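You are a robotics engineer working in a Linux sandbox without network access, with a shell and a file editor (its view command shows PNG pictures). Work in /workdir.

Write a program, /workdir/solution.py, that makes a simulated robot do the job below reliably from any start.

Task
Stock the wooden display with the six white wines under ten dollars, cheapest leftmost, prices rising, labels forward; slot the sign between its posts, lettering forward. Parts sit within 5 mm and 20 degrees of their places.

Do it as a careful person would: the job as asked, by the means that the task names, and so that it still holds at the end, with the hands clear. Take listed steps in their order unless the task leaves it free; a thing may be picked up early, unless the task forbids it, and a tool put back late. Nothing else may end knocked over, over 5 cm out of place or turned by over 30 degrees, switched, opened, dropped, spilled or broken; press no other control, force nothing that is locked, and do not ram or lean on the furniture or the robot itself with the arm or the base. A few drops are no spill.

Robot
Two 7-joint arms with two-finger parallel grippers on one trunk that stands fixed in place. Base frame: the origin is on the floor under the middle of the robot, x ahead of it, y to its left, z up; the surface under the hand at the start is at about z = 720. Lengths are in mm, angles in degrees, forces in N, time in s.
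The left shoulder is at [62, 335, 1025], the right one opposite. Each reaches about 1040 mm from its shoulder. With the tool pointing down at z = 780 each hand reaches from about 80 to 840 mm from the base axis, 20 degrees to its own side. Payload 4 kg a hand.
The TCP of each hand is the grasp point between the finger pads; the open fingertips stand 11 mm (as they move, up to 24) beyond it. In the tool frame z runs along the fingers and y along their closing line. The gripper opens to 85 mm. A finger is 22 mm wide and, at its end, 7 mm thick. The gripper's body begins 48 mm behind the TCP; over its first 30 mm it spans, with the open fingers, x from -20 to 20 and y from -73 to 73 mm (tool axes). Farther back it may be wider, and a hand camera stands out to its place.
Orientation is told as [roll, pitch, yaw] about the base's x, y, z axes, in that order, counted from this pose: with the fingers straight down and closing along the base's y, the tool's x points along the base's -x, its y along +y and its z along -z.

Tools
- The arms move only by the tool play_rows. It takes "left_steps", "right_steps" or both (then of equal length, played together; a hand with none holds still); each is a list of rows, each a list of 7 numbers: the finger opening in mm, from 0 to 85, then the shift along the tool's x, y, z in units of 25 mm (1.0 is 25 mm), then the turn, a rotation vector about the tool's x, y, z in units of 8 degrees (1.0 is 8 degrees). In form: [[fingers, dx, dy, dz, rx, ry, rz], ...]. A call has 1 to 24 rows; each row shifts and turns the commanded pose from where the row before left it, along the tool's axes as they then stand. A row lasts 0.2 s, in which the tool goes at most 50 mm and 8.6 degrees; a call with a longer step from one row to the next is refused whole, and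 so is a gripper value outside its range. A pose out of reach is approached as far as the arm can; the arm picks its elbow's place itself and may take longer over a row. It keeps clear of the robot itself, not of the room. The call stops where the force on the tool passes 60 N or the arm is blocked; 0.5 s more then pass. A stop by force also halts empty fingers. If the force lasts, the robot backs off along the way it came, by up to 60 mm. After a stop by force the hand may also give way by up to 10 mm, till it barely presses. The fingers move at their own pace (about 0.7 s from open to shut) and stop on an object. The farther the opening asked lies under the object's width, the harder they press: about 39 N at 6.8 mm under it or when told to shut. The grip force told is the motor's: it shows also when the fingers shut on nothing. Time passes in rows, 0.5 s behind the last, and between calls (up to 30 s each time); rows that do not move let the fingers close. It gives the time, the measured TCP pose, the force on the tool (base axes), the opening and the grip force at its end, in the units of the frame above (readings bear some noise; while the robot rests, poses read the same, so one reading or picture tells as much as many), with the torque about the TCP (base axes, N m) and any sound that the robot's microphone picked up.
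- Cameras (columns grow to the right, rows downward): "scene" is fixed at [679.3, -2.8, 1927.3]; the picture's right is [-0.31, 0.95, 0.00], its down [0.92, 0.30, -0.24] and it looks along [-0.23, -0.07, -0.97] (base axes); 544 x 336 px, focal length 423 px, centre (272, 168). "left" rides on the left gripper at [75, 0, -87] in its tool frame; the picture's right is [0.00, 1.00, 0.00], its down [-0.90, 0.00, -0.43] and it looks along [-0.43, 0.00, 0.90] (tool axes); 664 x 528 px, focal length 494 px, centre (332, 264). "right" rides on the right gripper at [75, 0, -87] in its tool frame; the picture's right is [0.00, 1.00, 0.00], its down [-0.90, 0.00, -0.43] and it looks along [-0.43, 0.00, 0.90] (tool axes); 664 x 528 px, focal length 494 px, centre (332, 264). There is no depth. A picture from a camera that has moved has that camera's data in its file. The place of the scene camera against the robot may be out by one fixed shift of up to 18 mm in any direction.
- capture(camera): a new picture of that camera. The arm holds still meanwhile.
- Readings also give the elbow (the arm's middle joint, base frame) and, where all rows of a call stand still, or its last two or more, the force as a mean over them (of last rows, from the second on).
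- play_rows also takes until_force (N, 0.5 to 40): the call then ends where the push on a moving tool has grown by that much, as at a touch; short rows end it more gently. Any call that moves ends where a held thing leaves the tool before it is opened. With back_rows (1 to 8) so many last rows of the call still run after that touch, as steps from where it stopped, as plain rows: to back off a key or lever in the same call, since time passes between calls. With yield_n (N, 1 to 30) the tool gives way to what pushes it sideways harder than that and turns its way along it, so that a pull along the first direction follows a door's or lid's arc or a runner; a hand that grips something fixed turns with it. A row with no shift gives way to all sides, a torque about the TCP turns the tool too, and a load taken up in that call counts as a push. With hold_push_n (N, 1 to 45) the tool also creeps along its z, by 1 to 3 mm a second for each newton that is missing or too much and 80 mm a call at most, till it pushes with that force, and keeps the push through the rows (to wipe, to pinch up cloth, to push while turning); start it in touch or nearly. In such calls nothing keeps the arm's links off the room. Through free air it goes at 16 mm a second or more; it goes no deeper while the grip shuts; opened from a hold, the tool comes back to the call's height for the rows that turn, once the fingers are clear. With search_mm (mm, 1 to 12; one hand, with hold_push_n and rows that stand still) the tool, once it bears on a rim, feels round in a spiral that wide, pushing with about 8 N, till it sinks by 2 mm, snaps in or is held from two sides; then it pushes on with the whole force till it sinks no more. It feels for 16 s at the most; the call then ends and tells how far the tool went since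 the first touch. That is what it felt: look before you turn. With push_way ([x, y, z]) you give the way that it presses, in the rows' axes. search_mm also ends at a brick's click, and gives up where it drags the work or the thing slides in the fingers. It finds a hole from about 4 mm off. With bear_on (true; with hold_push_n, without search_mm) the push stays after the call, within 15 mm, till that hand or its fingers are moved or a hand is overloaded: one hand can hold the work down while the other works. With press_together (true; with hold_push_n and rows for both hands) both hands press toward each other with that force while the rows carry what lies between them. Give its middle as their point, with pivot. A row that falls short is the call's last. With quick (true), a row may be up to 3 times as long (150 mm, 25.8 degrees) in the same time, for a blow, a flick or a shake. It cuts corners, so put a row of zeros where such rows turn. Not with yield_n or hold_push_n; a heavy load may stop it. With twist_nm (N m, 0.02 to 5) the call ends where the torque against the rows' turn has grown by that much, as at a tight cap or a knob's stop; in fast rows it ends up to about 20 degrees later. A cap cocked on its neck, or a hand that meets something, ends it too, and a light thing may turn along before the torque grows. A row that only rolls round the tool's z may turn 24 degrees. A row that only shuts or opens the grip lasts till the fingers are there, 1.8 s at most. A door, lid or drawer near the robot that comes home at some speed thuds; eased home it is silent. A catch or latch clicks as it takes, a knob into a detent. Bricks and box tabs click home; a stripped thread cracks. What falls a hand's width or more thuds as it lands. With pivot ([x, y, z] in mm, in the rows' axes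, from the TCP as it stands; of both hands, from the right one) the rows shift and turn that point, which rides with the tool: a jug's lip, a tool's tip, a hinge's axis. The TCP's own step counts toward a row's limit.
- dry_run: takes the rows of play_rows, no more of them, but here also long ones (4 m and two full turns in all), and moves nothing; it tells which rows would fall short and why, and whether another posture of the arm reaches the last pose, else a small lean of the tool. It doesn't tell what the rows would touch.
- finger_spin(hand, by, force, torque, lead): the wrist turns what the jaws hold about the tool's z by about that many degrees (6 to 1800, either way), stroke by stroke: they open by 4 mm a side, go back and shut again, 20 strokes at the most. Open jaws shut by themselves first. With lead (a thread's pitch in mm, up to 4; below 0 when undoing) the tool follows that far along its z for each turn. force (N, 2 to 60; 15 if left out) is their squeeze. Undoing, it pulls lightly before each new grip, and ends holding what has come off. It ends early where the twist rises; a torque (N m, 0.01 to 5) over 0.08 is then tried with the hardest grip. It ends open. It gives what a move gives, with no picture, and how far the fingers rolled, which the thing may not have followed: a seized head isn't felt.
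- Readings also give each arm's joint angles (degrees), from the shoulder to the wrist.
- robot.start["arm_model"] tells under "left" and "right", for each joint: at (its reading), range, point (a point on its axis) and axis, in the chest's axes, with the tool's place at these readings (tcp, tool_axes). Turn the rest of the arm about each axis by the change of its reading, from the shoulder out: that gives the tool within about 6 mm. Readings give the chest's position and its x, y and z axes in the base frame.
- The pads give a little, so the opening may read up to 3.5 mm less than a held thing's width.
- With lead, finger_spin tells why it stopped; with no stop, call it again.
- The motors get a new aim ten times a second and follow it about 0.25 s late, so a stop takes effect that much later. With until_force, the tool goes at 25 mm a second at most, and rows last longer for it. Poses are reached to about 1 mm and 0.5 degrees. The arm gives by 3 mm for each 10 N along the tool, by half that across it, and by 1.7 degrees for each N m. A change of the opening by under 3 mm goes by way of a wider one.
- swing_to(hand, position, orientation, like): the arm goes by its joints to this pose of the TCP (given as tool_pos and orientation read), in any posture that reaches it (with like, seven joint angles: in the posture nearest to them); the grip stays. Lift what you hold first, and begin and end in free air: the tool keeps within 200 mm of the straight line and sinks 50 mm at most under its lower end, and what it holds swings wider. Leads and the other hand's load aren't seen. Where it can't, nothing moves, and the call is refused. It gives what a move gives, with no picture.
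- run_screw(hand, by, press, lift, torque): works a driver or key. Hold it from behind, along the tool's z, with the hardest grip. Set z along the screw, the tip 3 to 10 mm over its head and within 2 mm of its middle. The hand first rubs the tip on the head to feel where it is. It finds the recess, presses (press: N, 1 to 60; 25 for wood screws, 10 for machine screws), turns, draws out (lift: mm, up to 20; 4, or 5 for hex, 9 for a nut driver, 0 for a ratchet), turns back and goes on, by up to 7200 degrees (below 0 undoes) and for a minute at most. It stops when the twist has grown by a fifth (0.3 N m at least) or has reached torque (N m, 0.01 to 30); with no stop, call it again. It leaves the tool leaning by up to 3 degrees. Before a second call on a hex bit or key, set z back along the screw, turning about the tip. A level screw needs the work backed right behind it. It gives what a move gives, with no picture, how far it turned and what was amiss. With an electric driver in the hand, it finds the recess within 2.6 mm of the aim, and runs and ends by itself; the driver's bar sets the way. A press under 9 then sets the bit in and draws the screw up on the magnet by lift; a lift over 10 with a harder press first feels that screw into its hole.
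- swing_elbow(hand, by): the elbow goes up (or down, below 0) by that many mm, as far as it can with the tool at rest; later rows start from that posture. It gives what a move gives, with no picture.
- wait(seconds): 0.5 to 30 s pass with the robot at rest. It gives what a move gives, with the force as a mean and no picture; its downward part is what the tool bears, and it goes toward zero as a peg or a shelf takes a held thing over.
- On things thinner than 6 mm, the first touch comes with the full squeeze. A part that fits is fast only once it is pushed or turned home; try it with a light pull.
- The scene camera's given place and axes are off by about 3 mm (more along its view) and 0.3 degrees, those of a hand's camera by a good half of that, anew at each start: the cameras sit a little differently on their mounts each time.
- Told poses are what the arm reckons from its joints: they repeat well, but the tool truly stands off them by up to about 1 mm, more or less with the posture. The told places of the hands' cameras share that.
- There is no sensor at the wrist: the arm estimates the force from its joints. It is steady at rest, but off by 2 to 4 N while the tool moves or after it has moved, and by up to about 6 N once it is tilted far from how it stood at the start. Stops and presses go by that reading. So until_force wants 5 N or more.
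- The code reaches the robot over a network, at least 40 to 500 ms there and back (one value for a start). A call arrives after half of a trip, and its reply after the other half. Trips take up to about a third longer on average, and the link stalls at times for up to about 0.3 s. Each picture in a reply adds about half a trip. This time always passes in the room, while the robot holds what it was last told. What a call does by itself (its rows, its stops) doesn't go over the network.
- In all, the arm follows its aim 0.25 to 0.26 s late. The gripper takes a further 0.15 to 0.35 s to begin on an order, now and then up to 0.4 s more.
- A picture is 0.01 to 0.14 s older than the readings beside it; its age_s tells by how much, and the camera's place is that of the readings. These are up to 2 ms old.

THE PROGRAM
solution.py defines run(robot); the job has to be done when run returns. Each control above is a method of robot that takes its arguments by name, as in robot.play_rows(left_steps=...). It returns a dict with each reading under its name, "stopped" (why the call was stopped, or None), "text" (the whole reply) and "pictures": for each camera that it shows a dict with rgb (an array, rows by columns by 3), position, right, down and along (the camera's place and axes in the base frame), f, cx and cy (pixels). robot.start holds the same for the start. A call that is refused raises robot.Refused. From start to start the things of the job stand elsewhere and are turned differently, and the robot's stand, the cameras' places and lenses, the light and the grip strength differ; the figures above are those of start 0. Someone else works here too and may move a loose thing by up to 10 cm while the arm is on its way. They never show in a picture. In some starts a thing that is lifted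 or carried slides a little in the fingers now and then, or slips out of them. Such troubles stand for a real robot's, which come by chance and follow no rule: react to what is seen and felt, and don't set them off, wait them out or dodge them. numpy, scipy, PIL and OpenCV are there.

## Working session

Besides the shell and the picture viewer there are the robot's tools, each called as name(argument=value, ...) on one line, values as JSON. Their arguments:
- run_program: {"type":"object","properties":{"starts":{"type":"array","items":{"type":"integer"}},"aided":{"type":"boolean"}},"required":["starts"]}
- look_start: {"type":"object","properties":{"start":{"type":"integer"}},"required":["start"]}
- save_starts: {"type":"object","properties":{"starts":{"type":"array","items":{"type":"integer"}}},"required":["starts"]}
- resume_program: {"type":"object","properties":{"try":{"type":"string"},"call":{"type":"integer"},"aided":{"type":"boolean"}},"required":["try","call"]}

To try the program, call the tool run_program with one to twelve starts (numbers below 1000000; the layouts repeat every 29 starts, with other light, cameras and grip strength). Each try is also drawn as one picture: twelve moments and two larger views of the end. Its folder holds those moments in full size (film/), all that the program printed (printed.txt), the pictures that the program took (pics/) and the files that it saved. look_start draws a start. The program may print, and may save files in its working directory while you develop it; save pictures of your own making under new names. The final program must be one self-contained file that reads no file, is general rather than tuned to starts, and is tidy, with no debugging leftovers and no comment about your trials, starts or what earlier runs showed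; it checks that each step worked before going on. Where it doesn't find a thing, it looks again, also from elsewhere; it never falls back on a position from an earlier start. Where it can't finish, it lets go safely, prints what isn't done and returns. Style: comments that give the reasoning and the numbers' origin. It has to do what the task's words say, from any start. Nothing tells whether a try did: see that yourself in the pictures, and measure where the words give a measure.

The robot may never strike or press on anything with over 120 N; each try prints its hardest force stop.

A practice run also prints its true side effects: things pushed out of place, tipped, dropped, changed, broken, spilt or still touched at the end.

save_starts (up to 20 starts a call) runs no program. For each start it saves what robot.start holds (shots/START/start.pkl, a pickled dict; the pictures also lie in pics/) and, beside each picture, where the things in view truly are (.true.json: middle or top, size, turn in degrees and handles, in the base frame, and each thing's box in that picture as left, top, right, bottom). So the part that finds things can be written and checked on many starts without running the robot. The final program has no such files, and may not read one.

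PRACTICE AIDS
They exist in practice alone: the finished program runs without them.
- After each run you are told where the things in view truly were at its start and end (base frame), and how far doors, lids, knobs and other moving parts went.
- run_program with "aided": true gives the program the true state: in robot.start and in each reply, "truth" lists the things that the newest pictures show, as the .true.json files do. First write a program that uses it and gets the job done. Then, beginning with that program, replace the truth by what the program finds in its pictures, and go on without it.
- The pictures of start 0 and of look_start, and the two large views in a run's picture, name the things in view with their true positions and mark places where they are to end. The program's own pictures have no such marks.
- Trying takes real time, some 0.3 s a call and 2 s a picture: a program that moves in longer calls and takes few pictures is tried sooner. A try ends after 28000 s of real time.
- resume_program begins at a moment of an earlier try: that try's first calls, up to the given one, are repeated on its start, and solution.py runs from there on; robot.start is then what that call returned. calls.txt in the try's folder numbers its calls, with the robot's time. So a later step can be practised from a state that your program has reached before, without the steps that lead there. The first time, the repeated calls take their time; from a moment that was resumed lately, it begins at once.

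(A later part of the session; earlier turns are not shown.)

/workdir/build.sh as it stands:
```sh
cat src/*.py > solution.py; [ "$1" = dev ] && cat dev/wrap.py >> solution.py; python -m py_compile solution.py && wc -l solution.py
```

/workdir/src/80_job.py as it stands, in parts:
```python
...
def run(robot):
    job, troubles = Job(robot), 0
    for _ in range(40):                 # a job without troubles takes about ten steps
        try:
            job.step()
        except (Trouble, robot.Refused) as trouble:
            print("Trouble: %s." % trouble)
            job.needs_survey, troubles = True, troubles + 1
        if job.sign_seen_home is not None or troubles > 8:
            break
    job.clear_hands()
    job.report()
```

```bash
cd /workdir && cat src/00_doc.py src/10_model.py src/20_arm.py
```

```text
"""Stocks the wooden display with the six white wines under ten dollars and slots its sign."""
import itertools
from dataclasses import dataclass, field

import cv2
import numpy as np
from scipy import ndimage, optimize, sparse
from scipy.sparse.csgraph import dijkstra
from scipy.spatial import Delaunay
from scipy.spatial.transform import Rotation

# ---------------------------------------------------------------------------------------------
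# The things of the job. Sizes (mm) are measured on the things themselves; places never are.
# ---------------------------------------------------------------------------------------------

TABLE_Z = 720.0
BOTTLE_HEIGHT, BODY_RADIUS, SHOULDER_HEIGHT = 296.0, 37.5, 215.0
BOTTLE_WEIGHT = 12.7                    # N
TAG_REACH = 53.0                        # the tag's lower corners, from the bottle's axis
POCKET_COUNT, POCKET_PITCH, POCKET_RADIUS = 6, 90.0, 40.0
RIM_Z, POCKET_FLOOR_Z = 760.0, 738.0
DISPLAY_BOX = (-60.0, 100.0, 288.0)     # front, back and half length, from the pockets' middle
POST_BACK, POST_SIDE, POST_TOP_Z, SLOT_FLOOR_Z = 75.0, 170.0, 1100.0, 1045.0
WALL_SIDE = 612.0                       # the table ends at a wall, this far left of the display
SIGN_LENGTH, SIGN_HEIGHT, SIGN_THICKNESS, SIGN_STAND_Z = 340.0, 95.0, 6.0, 726.0

UP = np.array([0.0, 0.0, 1.0])
SIDES = ("left", "right")


class Trouble(Exception):
    """A step could not be done; the message says which."""


def norm(vectors):
    return np.linalg.norm(vectors, axis=-1)


def unit(vectors):
    return vectors / np.maximum(norm(vectors), 1e-9)[..., None]


def wrap(degrees):
    return (degrees + 180.0) % 360.0 - 180.0


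def level(degrees):
    """Horizontal unit vector(s) with that bearing."""
    angle = np.radians(degrees)
    return np.stack([np.cos(angle), np.sin(angle), np.zeros_like(angle)], -1)


def bearing(vectors):
    return np.degrees(np.arctan2(vectors[..., 1], vectors[..., 0]))


@dataclass(eq=False)
class Bottle:
    foot: np.ndarray                    # middle of its underside
    facing: float = None                # bearing of its label, and of the tag that hangs over it
    white: bool = None
    price: int = None                   # cents
    tag_tried: bool = False             # since it last moved
    found_at: tuple = None              # foot and facing, if it was moved only to read its tag
    failed_grips: list = field(default_factory=list)    # (arm, pose) that could not be reached

    @property
    def top(self):
        return self.foot + BOTTLE_HEIGHT * UP

    @property
    def in_pocket(self):
        return self.foot[2] > (TABLE_Z + POCKET_FLOOR_Z) / 2

    def cylinders(self):
        """Body, neck and tag as (x, y, radius, top); a tag not yet found may hang on any side."""
        x, y, z = self.foot
        neck = [(x, y, 17, z + BOTTLE_HEIGHT)]
        if self.facing is None:
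            return neck + [(x, y, TAG_REACH, z + SHOULDER_HEIGHT)]
        tag = [(*half[:2], 11, z + SHOULDER_HEIGHT) for half in tag_middles(self.foot, self.facing)]
        return neck + [(x, y, BODY_RADIUS, z + SHOULDER_HEIGHT)] + tag

    def __str__(self):
        price = "" if self.price is None else " for $%.2f" % (self.price / 100)
        return "the bottle%s at (%.0f, %.0f)" % (price, *self.foot[:2])


@dataclass
class Frame:
    """Place of the display or the sign: the first axis runs to its back, the second to its left."""
    origin: np.ndarray
    yaw: float

    def at(self, back, left, height=0.0):
        back, left, height = (np.asarray(a, float)[..., None] for a in (back, left, height))
        return self.origin + back * level(self.yaw) + left * level(self.yaw + 90) + height * UP

    @property
    def axes(self):
        return np.array([level(self.yaw), level(self.yaw + 90), UP]).T

    def local(self, points):
        offsets = points - self.origin
        return offsets @ level(self.yaw), offsets @ level(self.yaw + 90)


def pocket_left(index):
    """How far left of the display's middle a pocket lies; 0 is the leftmost, seen from the front."""
    return ((POCKET_COUNT - 1) / 2 - index) * POCKET_PITCH


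# ---------------------------------------------------------------------------------------------
# Arm and hand. A pose is (x, y, z, heading, tilt, bank): the fingers lean from straight down
# toward the heading by the tilt, with the camera on their upper side, and the bank rolls all that
# about the heading. With no bank the fingers close along a level line, as an upright neck wants.
# ---------------------------------------------------------------------------------------------

UPPER_ARM, FOREARM, HAND = 420.8, 314.3, 309.5      # link lengths, from the robot's arm model
ARM_WEIGHTS = np.array([19.6, 19.6, 9.8])           # N: such an arm, lumped at elbow, wrist, hand
SHOULDER_TORQUE = 34.9                  # N m; with these weights the shoulder stalls at 35.4
CAMERA_IN_TOOL = np.array([75.0, 0.0, -87.0])
CAMERA_SQUINT = 25.6                    # degrees between the camera's view and the fingers
FINGERS_DOWN = np.diag([-1.0, 1.0, -1.0])           # tool axes at the orientation [0, 0, 0]
OPEN, NECK_OPENING, NECK_WIDTH = 85.0, 62.0, 30.0   # 62 leaves 16 mm on each side of a neck


def make_pose(position, heading, tilt, bank=0.0):
    position = np.asarray(position, float)
    return np.stack(np.broadcast_arrays(*np.moveaxis(position, -1, 0), heading, tilt, bank), -1)


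def tool_axes(poses):
    """The tool's x, y and z as the columns of a matrix, for each pose."""
    tilt, bank = np.radians(poses[..., 4:5]), np.radians(poses[..., 5:6])
    ahead, left = level(poses[..., 3]), level(poses[..., 3] + 90)
    up = UP * np.cos(bank) - left * np.sin(bank)
    x = ahead * np.cos(tilt) + up * np.sin(tilt)
    z = ahead * np.sin(tilt) - up * np.cos(tilt)
    return np.stack([x, np.cross(z, x), z], -1)


def pose_from_axes(position, axes):
    closing, along = axes[..., 1], axes[..., 2]
    ahead = level(bearing(closing) + 90)
    tilt = turn_between(np.cross(ahead, closing), along, closing)
    return make_pose(position, bearing(ahead), tilt, -np.degrees(np.arcsin(closing[..., 2])))


def shifted(poses, by):
    return poses + np.concatenate([by, np.zeros_like(by)], -1)


def backed_off(poses, distance):
    return shifted(poses, -distance * tool_axes(poses)[..., 2])


def camera_pose(eye, heading, slant):
    """Pose with the camera at eye, looking toward the heading, slant degrees off straight down."""
    pose = make_pose(eye, heading, slant + CAMERA_SQUINT)
    return shifted(pose, -tool_axes(pose) @ CAMERA_IN_TOOL)


def densify(waypoints, step, turn):
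    """Poses along the waypoints, at most step mm and turn degrees apart, with both ends."""
    waypoints = np.asarray(waypoints, float)
    moves = np.diff(waypoints, axis=0)
    lengths = np.maximum(norm(moves[:, :3]) / step, norm(moves[:, 3:]) / turn)
    along = np.concatenate([[0.0], np.cumsum(lengths + 1e-6)])
    wanted = np.linspace(0.0, along[-1], int(np.ceil(along[-1])) + 1)
    return np.stack([np.interp(wanted, along, column) for column in waypoints.T], -1)


def turn_between(start, end, axis):
    return np.degrees(np.arctan2(np.sum(np.cross(start, end) * axis, -1), np.sum(start * end, -1)))


def posture(shoulder, poses, load=0.0):
    """Elbow, wrist and ease of the arm with its elbow up, which is the posture that it is kept in.

    The ease is the room, in degrees, to the nearest limit. The limits lie 4 to 15 degrees inside
    the joints' ranges, and keep off the straight arm, the straight wrist and the spot over the
    shoulder, where joints would have to spin. Spare torque counts 4 degrees for each N m.
    """
    axes = tool_axes(poses)
    wrist = poses[..., :3] - HAND * axes[..., 2]
    span = wrist - shoulder
    distance, outward = norm(span), norm(span[..., :2])
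    cosine = (UPPER_ARM ** 2 + distance ** 2 - FOREARM ** 2) / (2 * UPPER_ARM * distance)
    rise = (np.arctan2(span[..., 2], outward) + np.arccos(np.clip(cosine, -1, 1)))[..., None]
    upper = level(bearing(span)) * np.cos(rise) + UP * np.sin(rise)
    elbow = shoulder + UPPER_ARM * upper
    fore = unit(wrist - elbow)
    hinge = unit(np.cross(fore, axes[..., 2]))
    elbow_bend = np.degrees(np.arccos(np.clip(np.sum(upper * fore, -1), -1, 1)))
    wrist_bend = turn_between(fore, axes[..., 2], hinge)
    forearm_roll = turn_between(level(bearing(span) + 90), hinge, fore)
    hand_roll = turn_between(hinge, -axes[..., 1], axes[..., 2])
    weights = zip((elbow, wrist, poses[..., :3]), ARM_WEIGHTS + [0, 0, load])
    torque = sum(weight * np.sum((place - shoulder) * level(bearing(span)), -1) / 1000
                 for place, weight in weights)
    ease = np.min([elbow_bend - 14, 138 - elbow_bend, wrist_bend - 10, 113 - wrist_bend,
                   125 - abs(forearm_roll), 160 - abs(hand_roll), 100 - abs(bearing(span)),
                   (outward - 110) / 3, 4 * (SHOULDER_TORQUE - torque)], 0)
    return elbow, wrist, ease


def hand_balls(opening):
    """Balls (x, y, z, radius in the tool frame) that cover fingers, body, camera and wrist."""
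    half = opening / 2
    pairs = [(0, half + 5, 14, 13), (0, half + 8, -6, 14), (0, half + 18, -28, 18),
             (0, 36 + half / 2, -48, 19), (0, 36 + half / 2, -70, 19), (0, 16, -68, 22),
             (58, 24, -146, 24)]
    middle = [(0, 0, -115, 42), (0, 0, -160, 44), (0, 0, -205, 44), (0, 0, -255, 50),
              (0, 0, -HAND, 56), (81, 0, -97, 24), (-42, 0, -89, 19), (-42, 0, -110, 19)]
    return np.array(pairs + [(x, -y, z, r) for x, y, z, r in pairs] + middle, float)


def arm_balls(shoulder, poses, opening, load=0.0):
    """Centres (pose, ball, 3) and radii of the balls that cover hand and forearm; and the ease.

    The balls grow toward the elbow, which strays by up to 70 mm between two corrections.
    """
    elbow, wrist, ease = posture(shoulder, poses, load)
    balls = hand_balls(opening)
    hand = poses[..., None, :3] + balls[:, :3] @ np.swapaxes(tool_axes(poses), -1, -2)
    shares = np.array([0.25, 0.5, 0.75, 1.0])[:, None]
    fore = wrist[..., None, :] + shares * (elbow - wrist)[..., None, :]
    return np.concatenate([hand, fore], -2), np.r_[balls[:, 3], 55, 70, 90, 125], ease


def tag_middles(feet, facing):
    """The two halves of a tag, seen from above: 44 mm out from the axis, 11 mm to each side."""
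    return np.stack([feet + 44 * level(facing) + side * level(facing + 90) for side in (-11, 11)], -2)


class Obstacles:
    """What hand and load must miss: upright cylinders (x, y, radius, top), the wall, balls."""

    def __init__(self, cylinders, wall, balls=None):
        self.cylinders = np.reshape(cylinders, (-1, 4))
        self.wall, self.balls = wall, balls

    def room(self, centres, radii):
        """The least clearance of each set of balls."""
        lowest = (centres[..., 2] - radii).min(initial=1e4)
        x, y, radius, top = self.cylinders[self.cylinders[:, 3] > lowest - 60].T
        aside = np.hypot(centres[..., 0:1] - x, centres[..., 1:2] - y) - radius
        above = centres[..., 2:3] - top
        gap = np.where(above > 0, np.hypot(np.maximum(aside, 0), above), aside)
        gap = np.minimum(gap.min(-1, initial=1e3), self.wall - centres[..., 1])
        gap = np.minimum(gap, centres[..., 2] - TABLE_Z)
        if self.balls is not None:
            apart = norm(centres[..., None, :] - self.balls[0]) - self.balls[1]
            gap = np.minimum(gap, apart.min(-1))
        return (gap - radii).min(-1)

    def room_beside(self, points, radius):
        """Clearance, seen from above, of discs at these points from all that is taller."""
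        x, y, own_radius, top = self.cylinders.T
        aside = np.hypot(points[..., 0:1] - x, points[..., 1:2] - y) - own_radius
        aside = np.where(top + 10 > points[..., 2:3], aside, 1e3)
        return np.minimum(aside.min(-1, initial=1e3), self.wall - points[..., 1]) - radius


class World:
    """What is known of the table."""

    def __init__(self):
        self.bottles, self.display, self.sign = [], None, None
        self.table = None               # hull of the places where things were seen to stand
        self.in_doubt = True            # then anything may stand anywhere, up to the posts' tops

    @property
    def middle(self):
        return 0.0 if self.display is None else self.display.origin[1]

    @property
    def wall(self):
        """Its y. Until the display is found, as near as leaves room for the robot's trunk."""
        return 520.0 if self.display is None else self.middle + WALL_SIDE

    def pocket(self, index):
        return self.display.at(0, pocket_left(index), POCKET_FLOOR_Z)

    def off_display(self, points):
        """Distance from the display's outline, seen from above; 0 over it."""
        back, left = self.display.local(points)
        front_edge, back_edge, half = DISPLAY_BOX
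        return np.hypot(back - np.clip(back, front_edge, back_edge), np.maximum(abs(left) - half, 0))

    def off_sign(self, points):
        back, left = self.sign.local(points)
        return np.hypot(back, np.maximum(abs(left) - SIGN_LENGTH / 2, 0))

    def over_table(self, points):
        return self.table.find_simplex(points[..., :2]) >= 0

    def note_table(self):
        """The table is convex, so it lies under the hull of all that stands on it."""
        front_edge, back_edge, half = DISPLAY_BOX
        corners = self.display.at([front_edge, back_edge] * 2, [half, half, -half, -half])
        self.table = Delaunay(np.array([b.foot for b in self.bottles] + list(corners))[:, :2])

    def obstacles(self, without=None, more=(), balls=None):
        cylinders = [*more] + [part for bottle in self.bottles if bottle is not without
                               for part in bottle.cylinders()]
        if self.in_doubt:
            cylinders.append((0, 0, 5000, POST_TOP_Z))
        if self.sign is not None and self.sign is not without:
            top = self.sign.origin[2] + SIGN_HEIGHT
            ends = SIGN_LENGTH / 2 - 5
            cylinders += [(*p[:2], 9, top) for p in self.sign.at(0, np.linspace(-ends, ends, 16))]
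        if self.display is not None:
            cylinders += [(*p[:2], 18, POST_TOP_Z)
                          for p in self.display.at(POST_BACK, [POST_SIDE, -POST_SIDE])]
        return Obstacles(cylinders, self.wall, balls)



# ---------------------------------------------------------------------------------------------
# Moving an arm
# ---------------------------------------------------------------------------------------------

ROWS_PER_CALL = 24
FREE_PACE, CARRY_PACE = (45.0, 8.0), (20.0, 6.0)    # mm and degrees a row
LIFT_PACE, FINE_PACE = (10.0, 3.0), (5.0, 1.5)
APPROACH = 75.0                         # along the fingers; their tips then clear a cap by 18 mm
TOUCH = 7.0                             # N; the force reading wanders by up to 4 N in motion
MAST = (-60, 0, 55, 3000)               # x, y, radius and top of the pole on the robot's trunk
ELBOW_UP = [0, 12, 0, 70, 0, 75, 0]     # joint angles with all four roll joints mid-range
ELBOW_RADIUS = 60.0


def play(ways, **options):
    """One call that takes each arm through its poses. Returns why it stopped early, or None."""
    steps = {arm.side + "_steps": arm.rows(poses).tolist() for arm, poses in ways.items()}
    reply = next(iter(ways)).robot.play_rows(**steps, **options)
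    for arm in ways:
        arm.reply = reply
    if not reply["stopped"] and any(norm((arm.pose - ways[arm][-1])[:3]) > 8 for arm in ways):
        return "the hand fell short of its aim"
    return reply["stopped"]


class Arm:
    """One arm: turns poses into rows, keeps its elbow up and finds free ways."""

    def __init__(self, robot, side, world):
        self.robot, self.side, self.world = robot, side, world
        self.outward = 1 if side == "left" else -1
        self.shoulder = (np.array(robot.start["chest position"])
                         + robot.start["arm_model"][side]["point"][1])
        self.other = None
        self.opening = OPEN
        self.reply = robot.start

    def reading(self, name):
        return np.array(self.reply["%s_%s" % (self.side, name)], float)

    @property
    def pose(self):
        """As measured. Every call's rows are reckoned from it, so that errors don't add up."""
        turn = Rotation.from_euler("xyz", self.reading("orientation"), degrees=True)
        return pose_from_axes(self.reading("tool_pos"), turn.as_matrix() @ FINGERS_DOWN)

    def home(self):
        """Well over the bottles and posts, clear of the wall and of the other arm's work."""
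        return make_pose([450.0, 0.8 * self.world.middle + self.outward * 400.0, 1250.0], 0.0, 25.0)

    def obstacles(self, without=None, other_at=None):
        """All that stands in this arm's way: the things, the robot's fixed parts, the other arm.

        The robot keeps its own distance from itself, so its parts count 25 mm thicker.
        """
        other_at = self.other.pose if other_at is None else other_at
        centres, radii, _ = arm_balls(self.other.shoulder, other_at, OPEN)
        fixed = [MAST, (*self.shoulder[:2], 72, 1200), (*self.other.shoulder[:2], 90, 1500)]
        return self.world.obstacles(without, fixed, (centres, radii + 25))

    def margins(self, poses, obstacles, opening, load=0.0):
        """Clearance (mm) and ease (degrees) at each pose."""
        centres, radii, ease = arm_balls(self.shoulder, poses, opening, load)
        room = np.full(ease.shape, -9.0)
        room[ease > -9] = obstacles.room(centres[ease > -9], radii)
        return room, ease

    def rows(self, poses):
        """The rows from the measured pose through these poses."""
        poses = np.vstack([self.pose, poses])
        axes = tool_axes(poses)
        shifts = np.einsum("nij,ni->nj", axes[:-1], np.diff(poses[:, :3], axis=0))
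        turns = Rotation.from_matrix(np.swapaxes(axes[:-1], 1, 2) @ axes[1:]).as_rotvec(True)
        return np.column_stack([np.full(len(shifts), self.opening), shifts / 25, turns / 8])

    def rows_in_one_call(self, poses):
        """The arm lets its elbow wander sideways, by up to half of the wrist's travel. So a call
        goes no farther than leaves the elbow off the wall, nor farther than 250 mm."""
        wrists = posture(self.shoulder, np.vstack([self.pose, poses]))[1]
        travel = np.cumsum(norm(np.diff(wrists, axis=0)))
        elbow_room = self.world.wall - ELBOW_RADIUS - self.reading("elbow")[1]
        return np.clip(np.searchsorted(travel, min(1.3 * elbow_room, 250)), 1, ROWS_PER_CALL)

    def raise_strayed_elbow(self):
        strayed = norm(self.reading("elbow") - posture(self.shoulder, self.pose)[0]) > 70
        if strayed:
            self.reply = self.robot.swing_elbow(hand=self.side, by=150)
        return strayed

    def follow(self, waypoints, pace, **options):
        """Goes along the waypoints. Returns why it stopped early, or None."""
        waypoints = np.array(waypoints, float)
        while len(waypoints):
            waypoints[:, 3] += 360 * round((self.pose[3] - waypoints[0, 3]) / 360)
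            poses = densify(np.vstack([self.pose, waypoints]), *pace)[1:]
            count = self.rows_in_one_call(poses)
            stopped = play({self: poses[:count]}, **options)
            if stopped:
                return stopped
            waypoints = poses[count:]
            if pace in (FREE_PACE, CARRY_PACE) and self.raise_strayed_elbow():
                if not len(waypoints):          # the swing leaves the tool a little off
                    return play({self: poses[-1:]})
        return None

    def set_fingers(self, opening):
        self.opening = opening
        play({self: [self.pose, self.pose]})

    def rest(self):
        """Lets a load that has shifted settle, for a steady reading of force and fingers."""
        self.reply = self.robot.wait(seconds=1.5)

    def let_go(self, opening):
        self.set_fingers(opening)
        self.follow([backed_off(self.pose, APPROACH)], CARRY_PACE)

    def rise(self):
        """Straight up to where a swing, which may sink by 50 mm, passes over everything."""
        self.follow([shifted(self.pose, max(1230 - self.pose[2], 0) * UP)], FREE_PACE)

    def swing_out(self):
        """From high up, by the joints, into the posture that posture() describes. It ends ahead of
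        home: only where the upper arm leans are joints 1 and 3 told apart."""
        pose = shifted(self.home(), 120 * level(0.0))
        orientation = Rotation.from_matrix(tool_axes(pose) @ FINGERS_DOWN).as_euler("xyz", True)
        try:
            self.reply = self.robot.swing_to(hand=self.side, position=pose[:3].tolist(),
                                             orientation=orientation.tolist(), like=ELBOW_UP)
        except self.robot.Refused:
            return False
        return not self.reply["stopped"]

    def way_to(self, goal, opening):
        """Waypoints to the goal, or None: straight, else by one or two points in the air."""
        obstacles, start = self.obstacles(), self.pose
        ends = np.array([start, goal])
        end_room, end_ease = self.margins(ends, obstacles, opening)

        def is_free(way):
            poses = densify(way, 12.0, 4.0)
            if posture(self.shoulder, poses)[2].min() < min(end_ease.min(), 0) - 1:
                return False
            # Near an end the hand may be as close to things as it is there; farther on, 25 mm off.
            from_ends = norm(poses[:, None, :3] - ends[:, :3])
            needed = np.minimum((np.maximum(end_room, -5) - 3 + 0.1 * from_ends).min(1), 25)
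            return (self.margins(poses, obstacles, opening)[0] >= needed).all()

        ways, chance = [], np.random.default_rng(0)
        for turn in (wrap(goal[3] - start[3]) + np.array([0, 360, -360])):
            if abs(turn) > 330:
                continue
            end = np.r_[goal[:3], start[3] + turn, goal[4:]]
            ways.append([start, end])
            for count in range(150):
                rise = [0, 0, chance.uniform(0, 250), 0, 0, 0]
                scatter = np.array([1, 1, 0.5, 0.3, 0.2, 0]) * count * chance.normal(size=(2, 6))
                ways.append([start, start + rise + scatter[0] / 2, end + rise + scatter[1] / 2, end])
                ways.append([start, (start + end) / 2 + rise + scatter[0], end])
        ways.sort(key=lambda way: norm(np.diff(way, axis=0) * [1, 1, 1, 3, 3, 3]).sum())
        return next((way for way in ways if is_free(way)), None)

    def travel(self, goal, opening):
        way = self.way_to(goal, max(opening, self.opening))
        if way is None:
            return False
        self.opening = opening
        stopped = self.follow(way, FREE_PACE)
        if stopped:
            raise Trouble("the %s arm didn't get through: %s" % (self.side, stopped))
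        return True

    @property
    def wound(self):
        """While the upper arm stands upright, joints 1 and 3 wind up against each other."""
        return abs(self.reading("joint angles")[2]) > 60

    def travel_home(self):
        return norm(self.pose[:3] - self.home()[:3]) < 10 or self.travel(self.home(), self.opening)

    def unwind(self):
        if not self.travel_home():
            self.rise()
        self.swing_out()

    def park(self):
        if self.wound or not self.travel_home():
            self.unwind()
            if not self.travel_home():
                raise Trouble("the %s arm finds no way out" % self.side)

    def go(self, goal, opening=OPEN):
        """Takes the empty hand to the goal. False if no free way is found."""
        if self.wound:
            self.unwind()
        return self.travel(goal, opening)

    def go_before(self, grip, opening):
        """Under a load the joints can't be unwound, so an arm that arrives wound comes anew."""
        goal = backed_off(grip, APPROACH)
        return self.go(goal, opening) and (not self.wound or self.go(goal, opening))
```

```bash
cd /workdir && cat src/60_eyes.py src/75_slot.py dev/wrap.py
```

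```text
# ---------------------------------------------------------------------------------------------
# Looking
# ---------------------------------------------------------------------------------------------

@dataclass
class Overview:
    """A picture of the fixed camera, with the balls that cover the arms in it."""
    picture: Picture
    centres: np.ndarray
    radii: np.ndarray

    def shows(self, point):
        sight = unit(self.picture.eye - point)
        past_arms = (norm(np.cross(self.centres - point, sight)) - self.radii).min()
        return past_arms > 40 and self.picture.shows(point, 15)

    def patch(self, point):
        """The fine pattern round the point, which the arms' soft shadows hardly change."""
        span = np.linspace(-32, 32, 17)
        tones = self.picture.tones(point + span[:, None] * level(0.0) + span[:, None, None] * level(90.0))
        return unit((tones - cv2.GaussianBlur(tones, None, 4)).ravel())


class Eyes:
    """Finds the things, and notices when they are no longer where they were."""

    def __init__(self, robot, world, arms):
        self.robot, self.world, self.arms = robot, world, arms
        self.mounts = {camera: np.zeros(6) for camera in (*SIDES, "scene")}
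        self.calibrated = False
        self.overviews, self.moved_before = [], {}
        self.chance = np.random.default_rng(0)

    def picture(self, camera, opening):
        data = self.robot.capture(camera=camera)["pictures"][camera]
        return Picture(data, self.mounts[camera], opening)

    def take_overview(self):
        centres, radii = [], []
        for arm in self.arms:
            balls = arm_balls(arm.shoulder, arm.pose, OPEN)
            centres += [*balls[0], arm.reading("elbow"), (arm.reading("elbow") + arm.shoulder) / 2]
            radii += [*balls[1], ELBOW_RADIUS, 110]
        self.overviews.append(Overview(self.picture("scene", np.inf), np.array(centres), np.array(radii)))

    def note_own_move(self, bottle):
        self.moved_before[bottle] = len(self.overviews)

    def check_unmoved(self):
        """Compares each neck and each end of the sign with the last overview that showed it.

        A patch matches its earlier self by over 0.65, and one 20 mm or more away by under 0.45.
        """
        self.take_overview()
        *earlier, now = self.overviews
        marks = [(bottle, bottle.foot + 275 * UP, self.moved_before.get(bottle, 0))
                 for bottle in self.world.bottles]
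        marks += [("the sign", end, 0) for end in self.world.sign.at(0, [-160, 160], SIGN_HEIGHT)]
        for thing, point, since in marks:
            before = [overview for overview in earlier[since:] if overview.shows(point)]
            if before and now.shows(point) and now.patch(point) @ before[-1].patch(point) < 0.55:
                raise Trouble("%s seems to have been moved" % thing)

    def look_round(self, scatter):
        """Pictures from the SURVEY's views. The right arm begins: no wall is on its side."""
        pictures, pockets, found = [], [], None
        for arm in self.arms[::-1]:
            for x, outward, z, heading, slant in SURVEY:
                eye = [x, self.world.middle + arm.outward * outward, z]
                eye += self.chance.uniform(-scatter, scatter, 3)
                if arm.go(camera_pose(eye, arm.outward * heading, slant)):
                    pictures.append(self.picture(arm.side, OPEN))
                    if not self.calibrated:
                        rims = circle_sights(pictures[-1], RIM_Z, POCKET_RINGS)
                        pockets += [sight for sight in rims if sight.clean]
                        found = find_display(pockets)
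                        self.world.display = found and found[0]
            arm.park()
        if self.world.display is None:
            raise Trouble("the display is not to be seen")
        sights = [sight for picture in pictures for sight in cap_sights(picture, self.world)]
        caps = find_caps(pictures, sights)
        if not self.calibrated:
            calibrate([self.mounts[side] for side in SIDES], *found, caps)
            self.calibrated = True
        bottles = [Bottle(middle_of(cap) - BOTTLE_HEIGHT * UP, find_facing(cap)[0], is_white(cap))
                   for cap in caps]
        return bottles, find_sign(pictures, self.world.display)

    def survey(self):
        """Finds everything anew. Every survey after the first looks from slightly other places."""
        world = self.world
        for arm in self.arms:
            arm.park()
        world.in_doubt, scatter = True, 25 if self.overviews else 0
        for _ in range(2):
            self.overviews, self.moved_before = [], {}
            self.take_overview()
            (bottles, sign), scatter = self.look_round(scatter), 25
            if len(bottles) >= max(len(world.bottles), POCKET_COUNT) and sign is not None:
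                break
        if sign is None:
            raise Trouble("the sign is not to be seen upright in its stand")
        for k, new in enumerate(bottles):
            for old in world.bottles:
                if norm(old.foot[:2] - new.foot[:2]) < 30:      # too near to be another bottle
                    old.foot, old.facing, bottles[k] = new.foot, new.facing, old
                    old.white = old.white or new.white
        world.bottles, world.sign, world.in_doubt = bottles, sign, False
        world.note_table()

    def look_closely(self, arm, bottle):
        """Corrects the bottle's place from just over it. Returns the shift and the turn."""
        picture = self.picture(arm.side, arm.opening)
        sights = [sight for sight in circle_sights(picture, bottle.top[2], CAP_RINGS)
                  if sight.score > 0.55 and norm(sight.foot - bottle.foot) < 25]
        if not sights:
            raise Trouble("%s is not there" % bottle)
        shift = sights[0].foot - bottle.foot
        facing, lead = find_facing(sights[:1])
        turn = wrap(facing - bottle.facing) if lead > 0.15 else 0.0
        # What was known and what is seen now are each good to 2 mm: small differences are split.
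        bottle.foot = bottle.foot + (shift / 2 if norm(shift) < 4 else shift)
        bottle.facing += turn
        return norm(shift), abs(turn)

    def check_sign_from_above(self):
        """With both hands just over it, where they hide it from the fixed camera. From there its
        place shows well only across its length, which is what matters to the fingers."""
        pictures, known = [self.picture(arm.side, OPEN) for arm in self.arms], self.world.sign
        seen = find_sign(pictures, self.world.display) or fit_sign(pictures, known)
        if abs(known.local(seen.at(0, [-SIGN_LENGTH / 2, SIGN_LENGTH / 2]))[0]).max() > 6:
            raise Trouble("the sign seems to have been moved")

    def see_slotted_sign(self):
        """Whether the sign sits home with its lettering forward; from up to three places."""
        sign, tried = self.world.sign, []
        for _, arm, pose in slot_views(self.world, self.arms):
            if len(tried) < 3 and all(norm(pose[:3] - other[:3]) > 60 for other in tried):
                tried.append(pose)
                arm.other.park()
                found = arm.go(pose) and find_lettering(self.picture(arm.side, OPEN), sign)
                if found and norm(found[0] - sign.origin) < 5 and abs(found[1]) < 2:
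                    return True
        return False

    def read_tag(self, bottle, views):
        """Tries up to four views, 60 mm or more apart, until the price is beyond doubt."""
        tried = []
        for _, arm, pose in views:
            if len(tried) < 4 and all(norm(pose[:3] - other[:3]) > 60 for other in tried):
                tried.append(pose)
                arm.other.park()
                self.check_unmoved()
                if arm.go(pose):
                    picture = self.picture(arm.side, OPEN)
                    price, sureness = read_price(picture, bottle.foot, bottle.facing)
                    if sureness > 0.3:  # right readings reach over 0.7, wrong ones under 0.1
                        bottle.price = price
                        return
        bottle.tag_tried = True


# ---------------------------------------------------------------------------------------------
# Handling the sign
# ---------------------------------------------------------------------------------------------

SLOT_PACE, CREEP_PACE = (2.5, 0.4), (0.7, 0.4)  # a stop comes 0.25 s late: by 3 mm and by 1 mm
SLOT_SEARCH = (0, 1.5, -1.5, 3, -3, 4.5, -4.5)  # each try covers the 2 mm of play
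PUSH = 12.0                             # N a hand; a line 1 mm off rubs with 7, the pads slip at 28


class SignHandler:
    """Slots the sign with both hands. Held at two points it can't turn between the pads, so the
    hands' poses tell where it is and a touch at its corners is felt; nor does it fall if one hand
    loses its hold."""

    def __init__(self, eyes, way, grips):
        self.eyes, self.way, self.grips = eyes, way, list(grips)
        self.arms = [grip.arm for grip in grips]
        self.retilted = 0.0

    @property
    def holding(self):
        return [abs(arm.reading("finger_gap") - SIGN_THICKNESS) < 3.5 for arm in self.arms]

    @property
    def place(self):
        """By the turn and shift that best take the hands from their grips to where they are."""
        def marks(poses):
            axes = np.swapaxes(tool_axes(np.array(poses)), 1, 2)
            points = np.array(poses)[:, None, :3] + 20 * np.hstack([axes, -axes])
            return points.mean((0, 1)), (points - points.mean((0, 1))).reshape(-1, 3)

        then, before = marks([grip.pose for grip in self.grips])
        now, after = marks([arm.pose for arm in self.arms])
        turn, start = Rotation.align_vectors(after, before)[0].as_matrix(), self.grips[0].place
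        return sign_place(now + turn @ (start[:3] - then), turn @ sign_axes(start))

    @property
    def corners(self):
        """The lower corners, right and left."""
        place = self.place
        return place[:3] + np.outer([-1, 1], sign_axes(place)[:, 1]) * SIGN_LENGTH / 2

    def set_fingers(self, opening):
        for arm in self.arms:
            arm.opening = opening
        play({arm: [arm.pose, arm.pose] for arm in self.arms})

    def move(self, places, pace, **options):
        """Takes the sign through these places. Returns why it stopped early, or None.

        In each call the hands make one and the same rigid move from where they are, so that no
        strain builds up between them.
        """
        while len(places):
            here = self.place
            places = densify(np.vstack([here, places]), *pace)[1:]
            ways = {arm: SignGrip(arm, arm.pose, here).poses_at(places) for arm in self.arms}
            count = min(arm.rows_in_one_call(poses) for arm, poses in ways.items())
            stopped = play({arm: poses[:count] for arm, poses in ways.items()}, **options)
            if stopped:
                return stopped
            places = places[count:]
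            for arm in self.arms if pace == CARRY_PACE else []:
                arm.raise_strayed_elbow()
        return None

    def check_hold(self):
        if not all(self.holding):
            for arm in self.arms:
                arm.rest()
        if not all(self.holding):
            raise Trouble("the sign slipped out of the fingers")

    def carry(self, place):
        for _ in range(3):
            stopped = self.move([place], CARRY_PACE)
            self.check_hold()
            if not stopped:
                return
        raise Trouble("the sign didn't get to the posts: %s" % stopped)

    def feel(self, places, pace):
        """Goes until it touches. Returns how deep the right and the left corner then are."""
        self.move(places, pace, until_force=PUSH)
        self.check_hold()
        return POST_TOP_Z - self.corners[:, 2]

    def retilt(self, by):
        """One hand after the other takes a new grip at the same point."""
        for k, arm in enumerate(self.arms if by else []):
            self.check_hold()
            pose = arm.pose + [0, 0, 0, 0, by, 0]
            arm.set_fingers(SIGN_THICKNESS + 12)
            arm.follow([pose], CARRY_PACE)
            arm.set_fingers(0)
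            self.grips[k] = self.grips[k].tilted(by)
        self.retilted += by

    def enter_right(self):
        """Finds the right slot with the lower corner, then its end. Returns where they are."""
        way = self.way
        for back in SLOT_SEARCH:
            self.feel([way.over_posts(back)], FINE_PACE)
            entry = way.place([back, back], ENTRY_OUT, ENTRY_DEPTH, ENTRY_PITCH)
            if self.feel([entry], SLOT_PACE)[0] > ENTRY_DEPTH / 2:
                self.feel([way.place([back, back], SLOT_END + 5, ENTRY_DEPTH, ENTRY_PITCH)], CREEP_PACE)
                return back, way.line_of(self.corners)[2] - 1
            self.move([way.over_posts(back)], FINE_PACE)
        raise Trouble("the sign's right corner doesn't find its slot")

    def enter_left(self, right_back, out):
        """With the right corner at its slot's end, the left one can only miss across its slot."""
        for back in SLOT_SEARCH[:5]:
            backs = [right_back, right_back + back]
            raised = self.way.place(backs, out, ENTRY_DEPTH, ENTRY_PITCH)
            self.feel([raised], SLOT_PACE)
            if self.feel([self.way.place(backs, out, ENTRY_DEPTH, 0)], SLOT_PACE)[1] > ENTRY_DEPTH / 2:
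                return backs
            self.move([raised], SLOT_PACE)
        raise Trouble("the sign's left corner doesn't find its slot")

    def insert(self):
        """Corner by corner, since a level sign would have to hit both slots within 1 mm."""
        right_back, out = self.enter_right()
        line = aimed = np.r_[self.enter_left(right_back, out), out]
        for _ in range(6):
            down = self.way.down(line[:2], line[2])
            depths = self.feel(down[down[:, 2] < max(self.place[2], SLOT_FLOOR_Z)], SLOT_PACE)
            if depths.min() > SLOT_DEPTH - 2.5:
                return
            # It rubs: the slots hold it off the line that the arms aim at, so the aim must follow.
            # Rows move the aim by as much as their goal lies from where the sign is.
            found = self.way.line_of(self.corners)
            line, aimed = found + (found - aimed), found
        raise Trouble("the sign sticks in its slots")

    def draw_out(self):
        """Straight up, and from the posts' tops on into the lean."""
        rise = POST_TOP_Z + ENTRY_DEPTH - self.corners[:, 2].min()
        line = self.way.line_of(self.corners)
        places = self.way.down(line[:2], line[2])[::-1]
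        places = [*places[places[:, 2] > self.place[2]], self.way.over_posts()]
        if rise > 2:
            self.move(places, FINE_PACE)

    def slot(self):
        self.carry(self.way.lifted)
        self.carry(self.way.before_caps)
        self.retilt(self.way.retilt)
        self.carry(self.way.before_posts)
        for tries_left in (2, 1, 0):
            try:
                return self.insert()
            except Trouble:
                self.draw_out()
                if not (tries_left and all(self.holding)):
                    self.move([self.way.before_posts], FINE_PACE)
                    raise

    def put_back(self):
        """From anywhere on its way to the posts, into its stand."""
        way = self.way
        if self.place[2] > way.lifted[2] + 10:
            self.move([way.before_caps], CARRY_PACE)
            self.retilt(-self.retilted)
        self.move([way.lifted, way.over_stand(35)], CARRY_PACE)
        for back in SLOT_SEARCH:
            self.move([way.over_stand(35, back)], FINE_PACE)
            self.move([way.over_stand(-2, back)], FINE_PACE, until_force=PUSH)
            if self.place[2] < way.stand.origin[2] + 8:
                return

    def take(self):
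        self.eyes.check_unmoved()
        self.eyes.check_sign_from_above()
        for grip in self.grips:
            if grip.arm.follow([grip.pose], CARRY_PACE, until_force=TOUCH):
                raise Trouble("a hand touched something on its way to the sign")
        self.set_fingers(0)
        if not all(self.holding):
            raise Trouble("the fingers missed the sign")

    def run(self):
        """False if a hand finds no way to its grip."""
        if not all(grip.arm.go_before(grip.pose, OPEN) for grip in self.grips):
            return False
        try:
            self.take()
            self.slot()
        except Trouble:
            try:
                if any(self.holding):
                    self.put_back()
            finally:
                self.set_fingers(OPEN)
                for arm in self.arms:
                    arm.follow([backed_off(arm.pose, APPROACH)], CARRY_PACE)
            raise
        self.set_fingers(OPEN)
        self.draw_out()                 # the open hands go back the way that they came
        return True


# ------------------------------------------------------------------ development logging only
_run = run
def run(robot):
    import pickle, time, traceback, os
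    np.set_printoptions(suppress=True, precision=1, linewidth=200)
    LOG = open('log.txt', 'w'); JOINTS = open('joints.txt', 'w'); shots = []; S = {'T': {}, 'now': {}, 'n': 0, 't': 0, 'arms': None}
    def log(*a): print('[%d %.0f]' % (S['n'], S['t']), *a, file=LOG, flush=True)
    if 'arm_model' not in robot.start: robot.start['arm_model'] = pickle.load(open('/workdir/shots/2/start.pkl','rb'))['arm_model']
    class Proxy:
        Refused = robot.Refused; start = robot.start
        def __getattr__(self, name):
            def call(**k):
                r = getattr(robot, name)(**k); S['n'] += 1; S['t'] = r.get('time_s', S['t'])
                print(S['n'], name, S.get('tag'), *[np.r_[r[a + '_tool_pos'], r[a + '_joint angles']].round().astype(int) for a in SIDES if a + '_tool_pos' in r], [l[:150] for l in r.get('text', '').split('\n') if 'reach' in l], file=JOINTS, flush=True)
                if name == 'capture':
                    S['now'] = {t['name'][:5]: t for t in r.get('truth') or []}; S['T'].update(S['now'])
                    shots.append((k['camera'], S.get('tag', ''), r.get('truth') or [], {a.side: (a.pose, a.opening) for a in S['arms']}))
                elif r.get('stopped') and S.get('tag') not in ('stand_at',): log('   stop', S.get('tag'), r['stopped'][:70])
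                return r
            return call
    def axis(t): return np.array([*t['centre'][:2], t['foot_top_z'][0]]) - 6 * level(t['yaw'] - 90.)
    def vs(b, foot=None):
        foot = b.foot if foot is None else foot
        T = {n: t for n, t in S['T'].items() if n != 'chalk'}
        if not T: return ''
        n = min(T, key=lambda n: norm(axis(T[n]) - foot))
        return '%s%s err %s f%.0f tilt %s' % (n, '' if n in S['now'] else '?', foot - axis(T[n]), wrap(b.facing - T[n]['yaw'] + 90), T[n]['tilt'])
    def hook(cls, name, after=None, before=None):
        f = getattr(cls, name)
        def g(self, *a, **k):
            old = S.get('tag'); S['tag'] = name
            if before: before(self, *a)
            try: r = f(self, *a, **k)
            except Trouble as e:
                log('   raised in', name, e); raise
            finally: S['tag'] = old
            if after: after(self, r, *a)
            return r
        setattr(cls, name, g)
    def surveyed(e, r):
        w = e.world; log('SURVEY display', w.display.origin[:2], '%.2f' % w.display.yaw, 'sign', w.sign.origin[:2], '%.2f' % w.sign.yaw, len(w.bottles))
        for b in w.bottles: log('    ', b, 'facing %.0f' % b.facing, b.white, vs(b))
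        S['mounts'] = e.mounts
    hook(Eyes, 'survey', surveyed)
    hook(Eyes, 'check_unmoved')
    hook(Eyes, 'read_tag', lambda e, r, b, v: log('TAG', b, '%.2f' % v[0][0], vs(b)[:5]))
    hook(Eyes, 'look_closely', lambda e, r, a, b: log('   close', np.array(r), vs(b)))
    hook(BottleHandler, 'run', None, lambda h: log('MOVE', h.bottle, h.arm.side, h.move.grip.round(), '->', h.move.carry[-1].round(), 'cost %.0f' % h.move.cost, len(h.move.carry)))
    hook(BottleHandler, 'take', lambda h, r: log('   took', h.arm.reading('finger_gap'), h.empty_force))
    hook(BottleHandler, 'look_at_sink', lambda h, r: log('   sink', h.sink, 'at', h.reached, h.foot.round(), h.arm.reading('finger_gap'), h.arm.reading('ft_force') - h.empty_force, vs(h.bottle, h.foot)))
    hook(BottleHandler, 'stand_at', lambda h, r, g: log('   stood', h.foot - g))
    hook(SignHandler, 'run', None, lambda h: log('SIGN', h.way.lean, h.way.retilt, [g.pose for g in h.grips]))
    def felt(h, r, *a):
        log('   felt', np.array(h.way.display.local(h.corners)).T.ravel(), POST_TOP_Z - h.corners[:, 2], *[np.r_[a.reading('ft_force'), a.reading('finger_gap')].round() for a in h.arms])
    for name in ('feel', 'carry', 'retilt', 'put_back', 'draw_out'): hook(SignHandler, name, felt)
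    for name in ('enter_right', 'enter_left', 'insert'): hook(SignHandler, name, lambda h, r, *a, name=name: log('  ', name, r))
    hook(Eyes, 'check_sign_from_above')
    hook(Eyes, 'see_slotted_sign', lambda e, r: log('SEEN', r, S['T'].get('chalk')))
    g = globals()
    for name in ('find_sign', 'find_lettering'):
        def logged(*a, f=g[name], name=name):
            r = f(*a); log('  ', name, r); return r
        g[name] = logged
    init = Job.__init__
    def job_init(self, robot):
        init(self, robot); S['arms'] = self.arms
        if 'preset' in g: preset(self)
    Job.__init__ = job_init
    t0 = time.process_time()
    try: _run(Proxy())
    finally:
        if 'preset' in globals(): print(open('log.txt').read()[-4500:])
        log('cpu %.0f' % (time.process_time() - t0)); pickle.dump(shots, open('shots.pkl', 'wb')); pickle.dump(S.get('mounts'), open('mounts.pkl', 'wb'))
```

```bash
cd /workdir && sed -i 's/for _ in range(40):                 # a job/for _ in range(50):                 # a job/; s/troubles > 8:/troubles > 12:/' src/80_job.py && sh build.sh dev
```

```text
2171 solution.py
```

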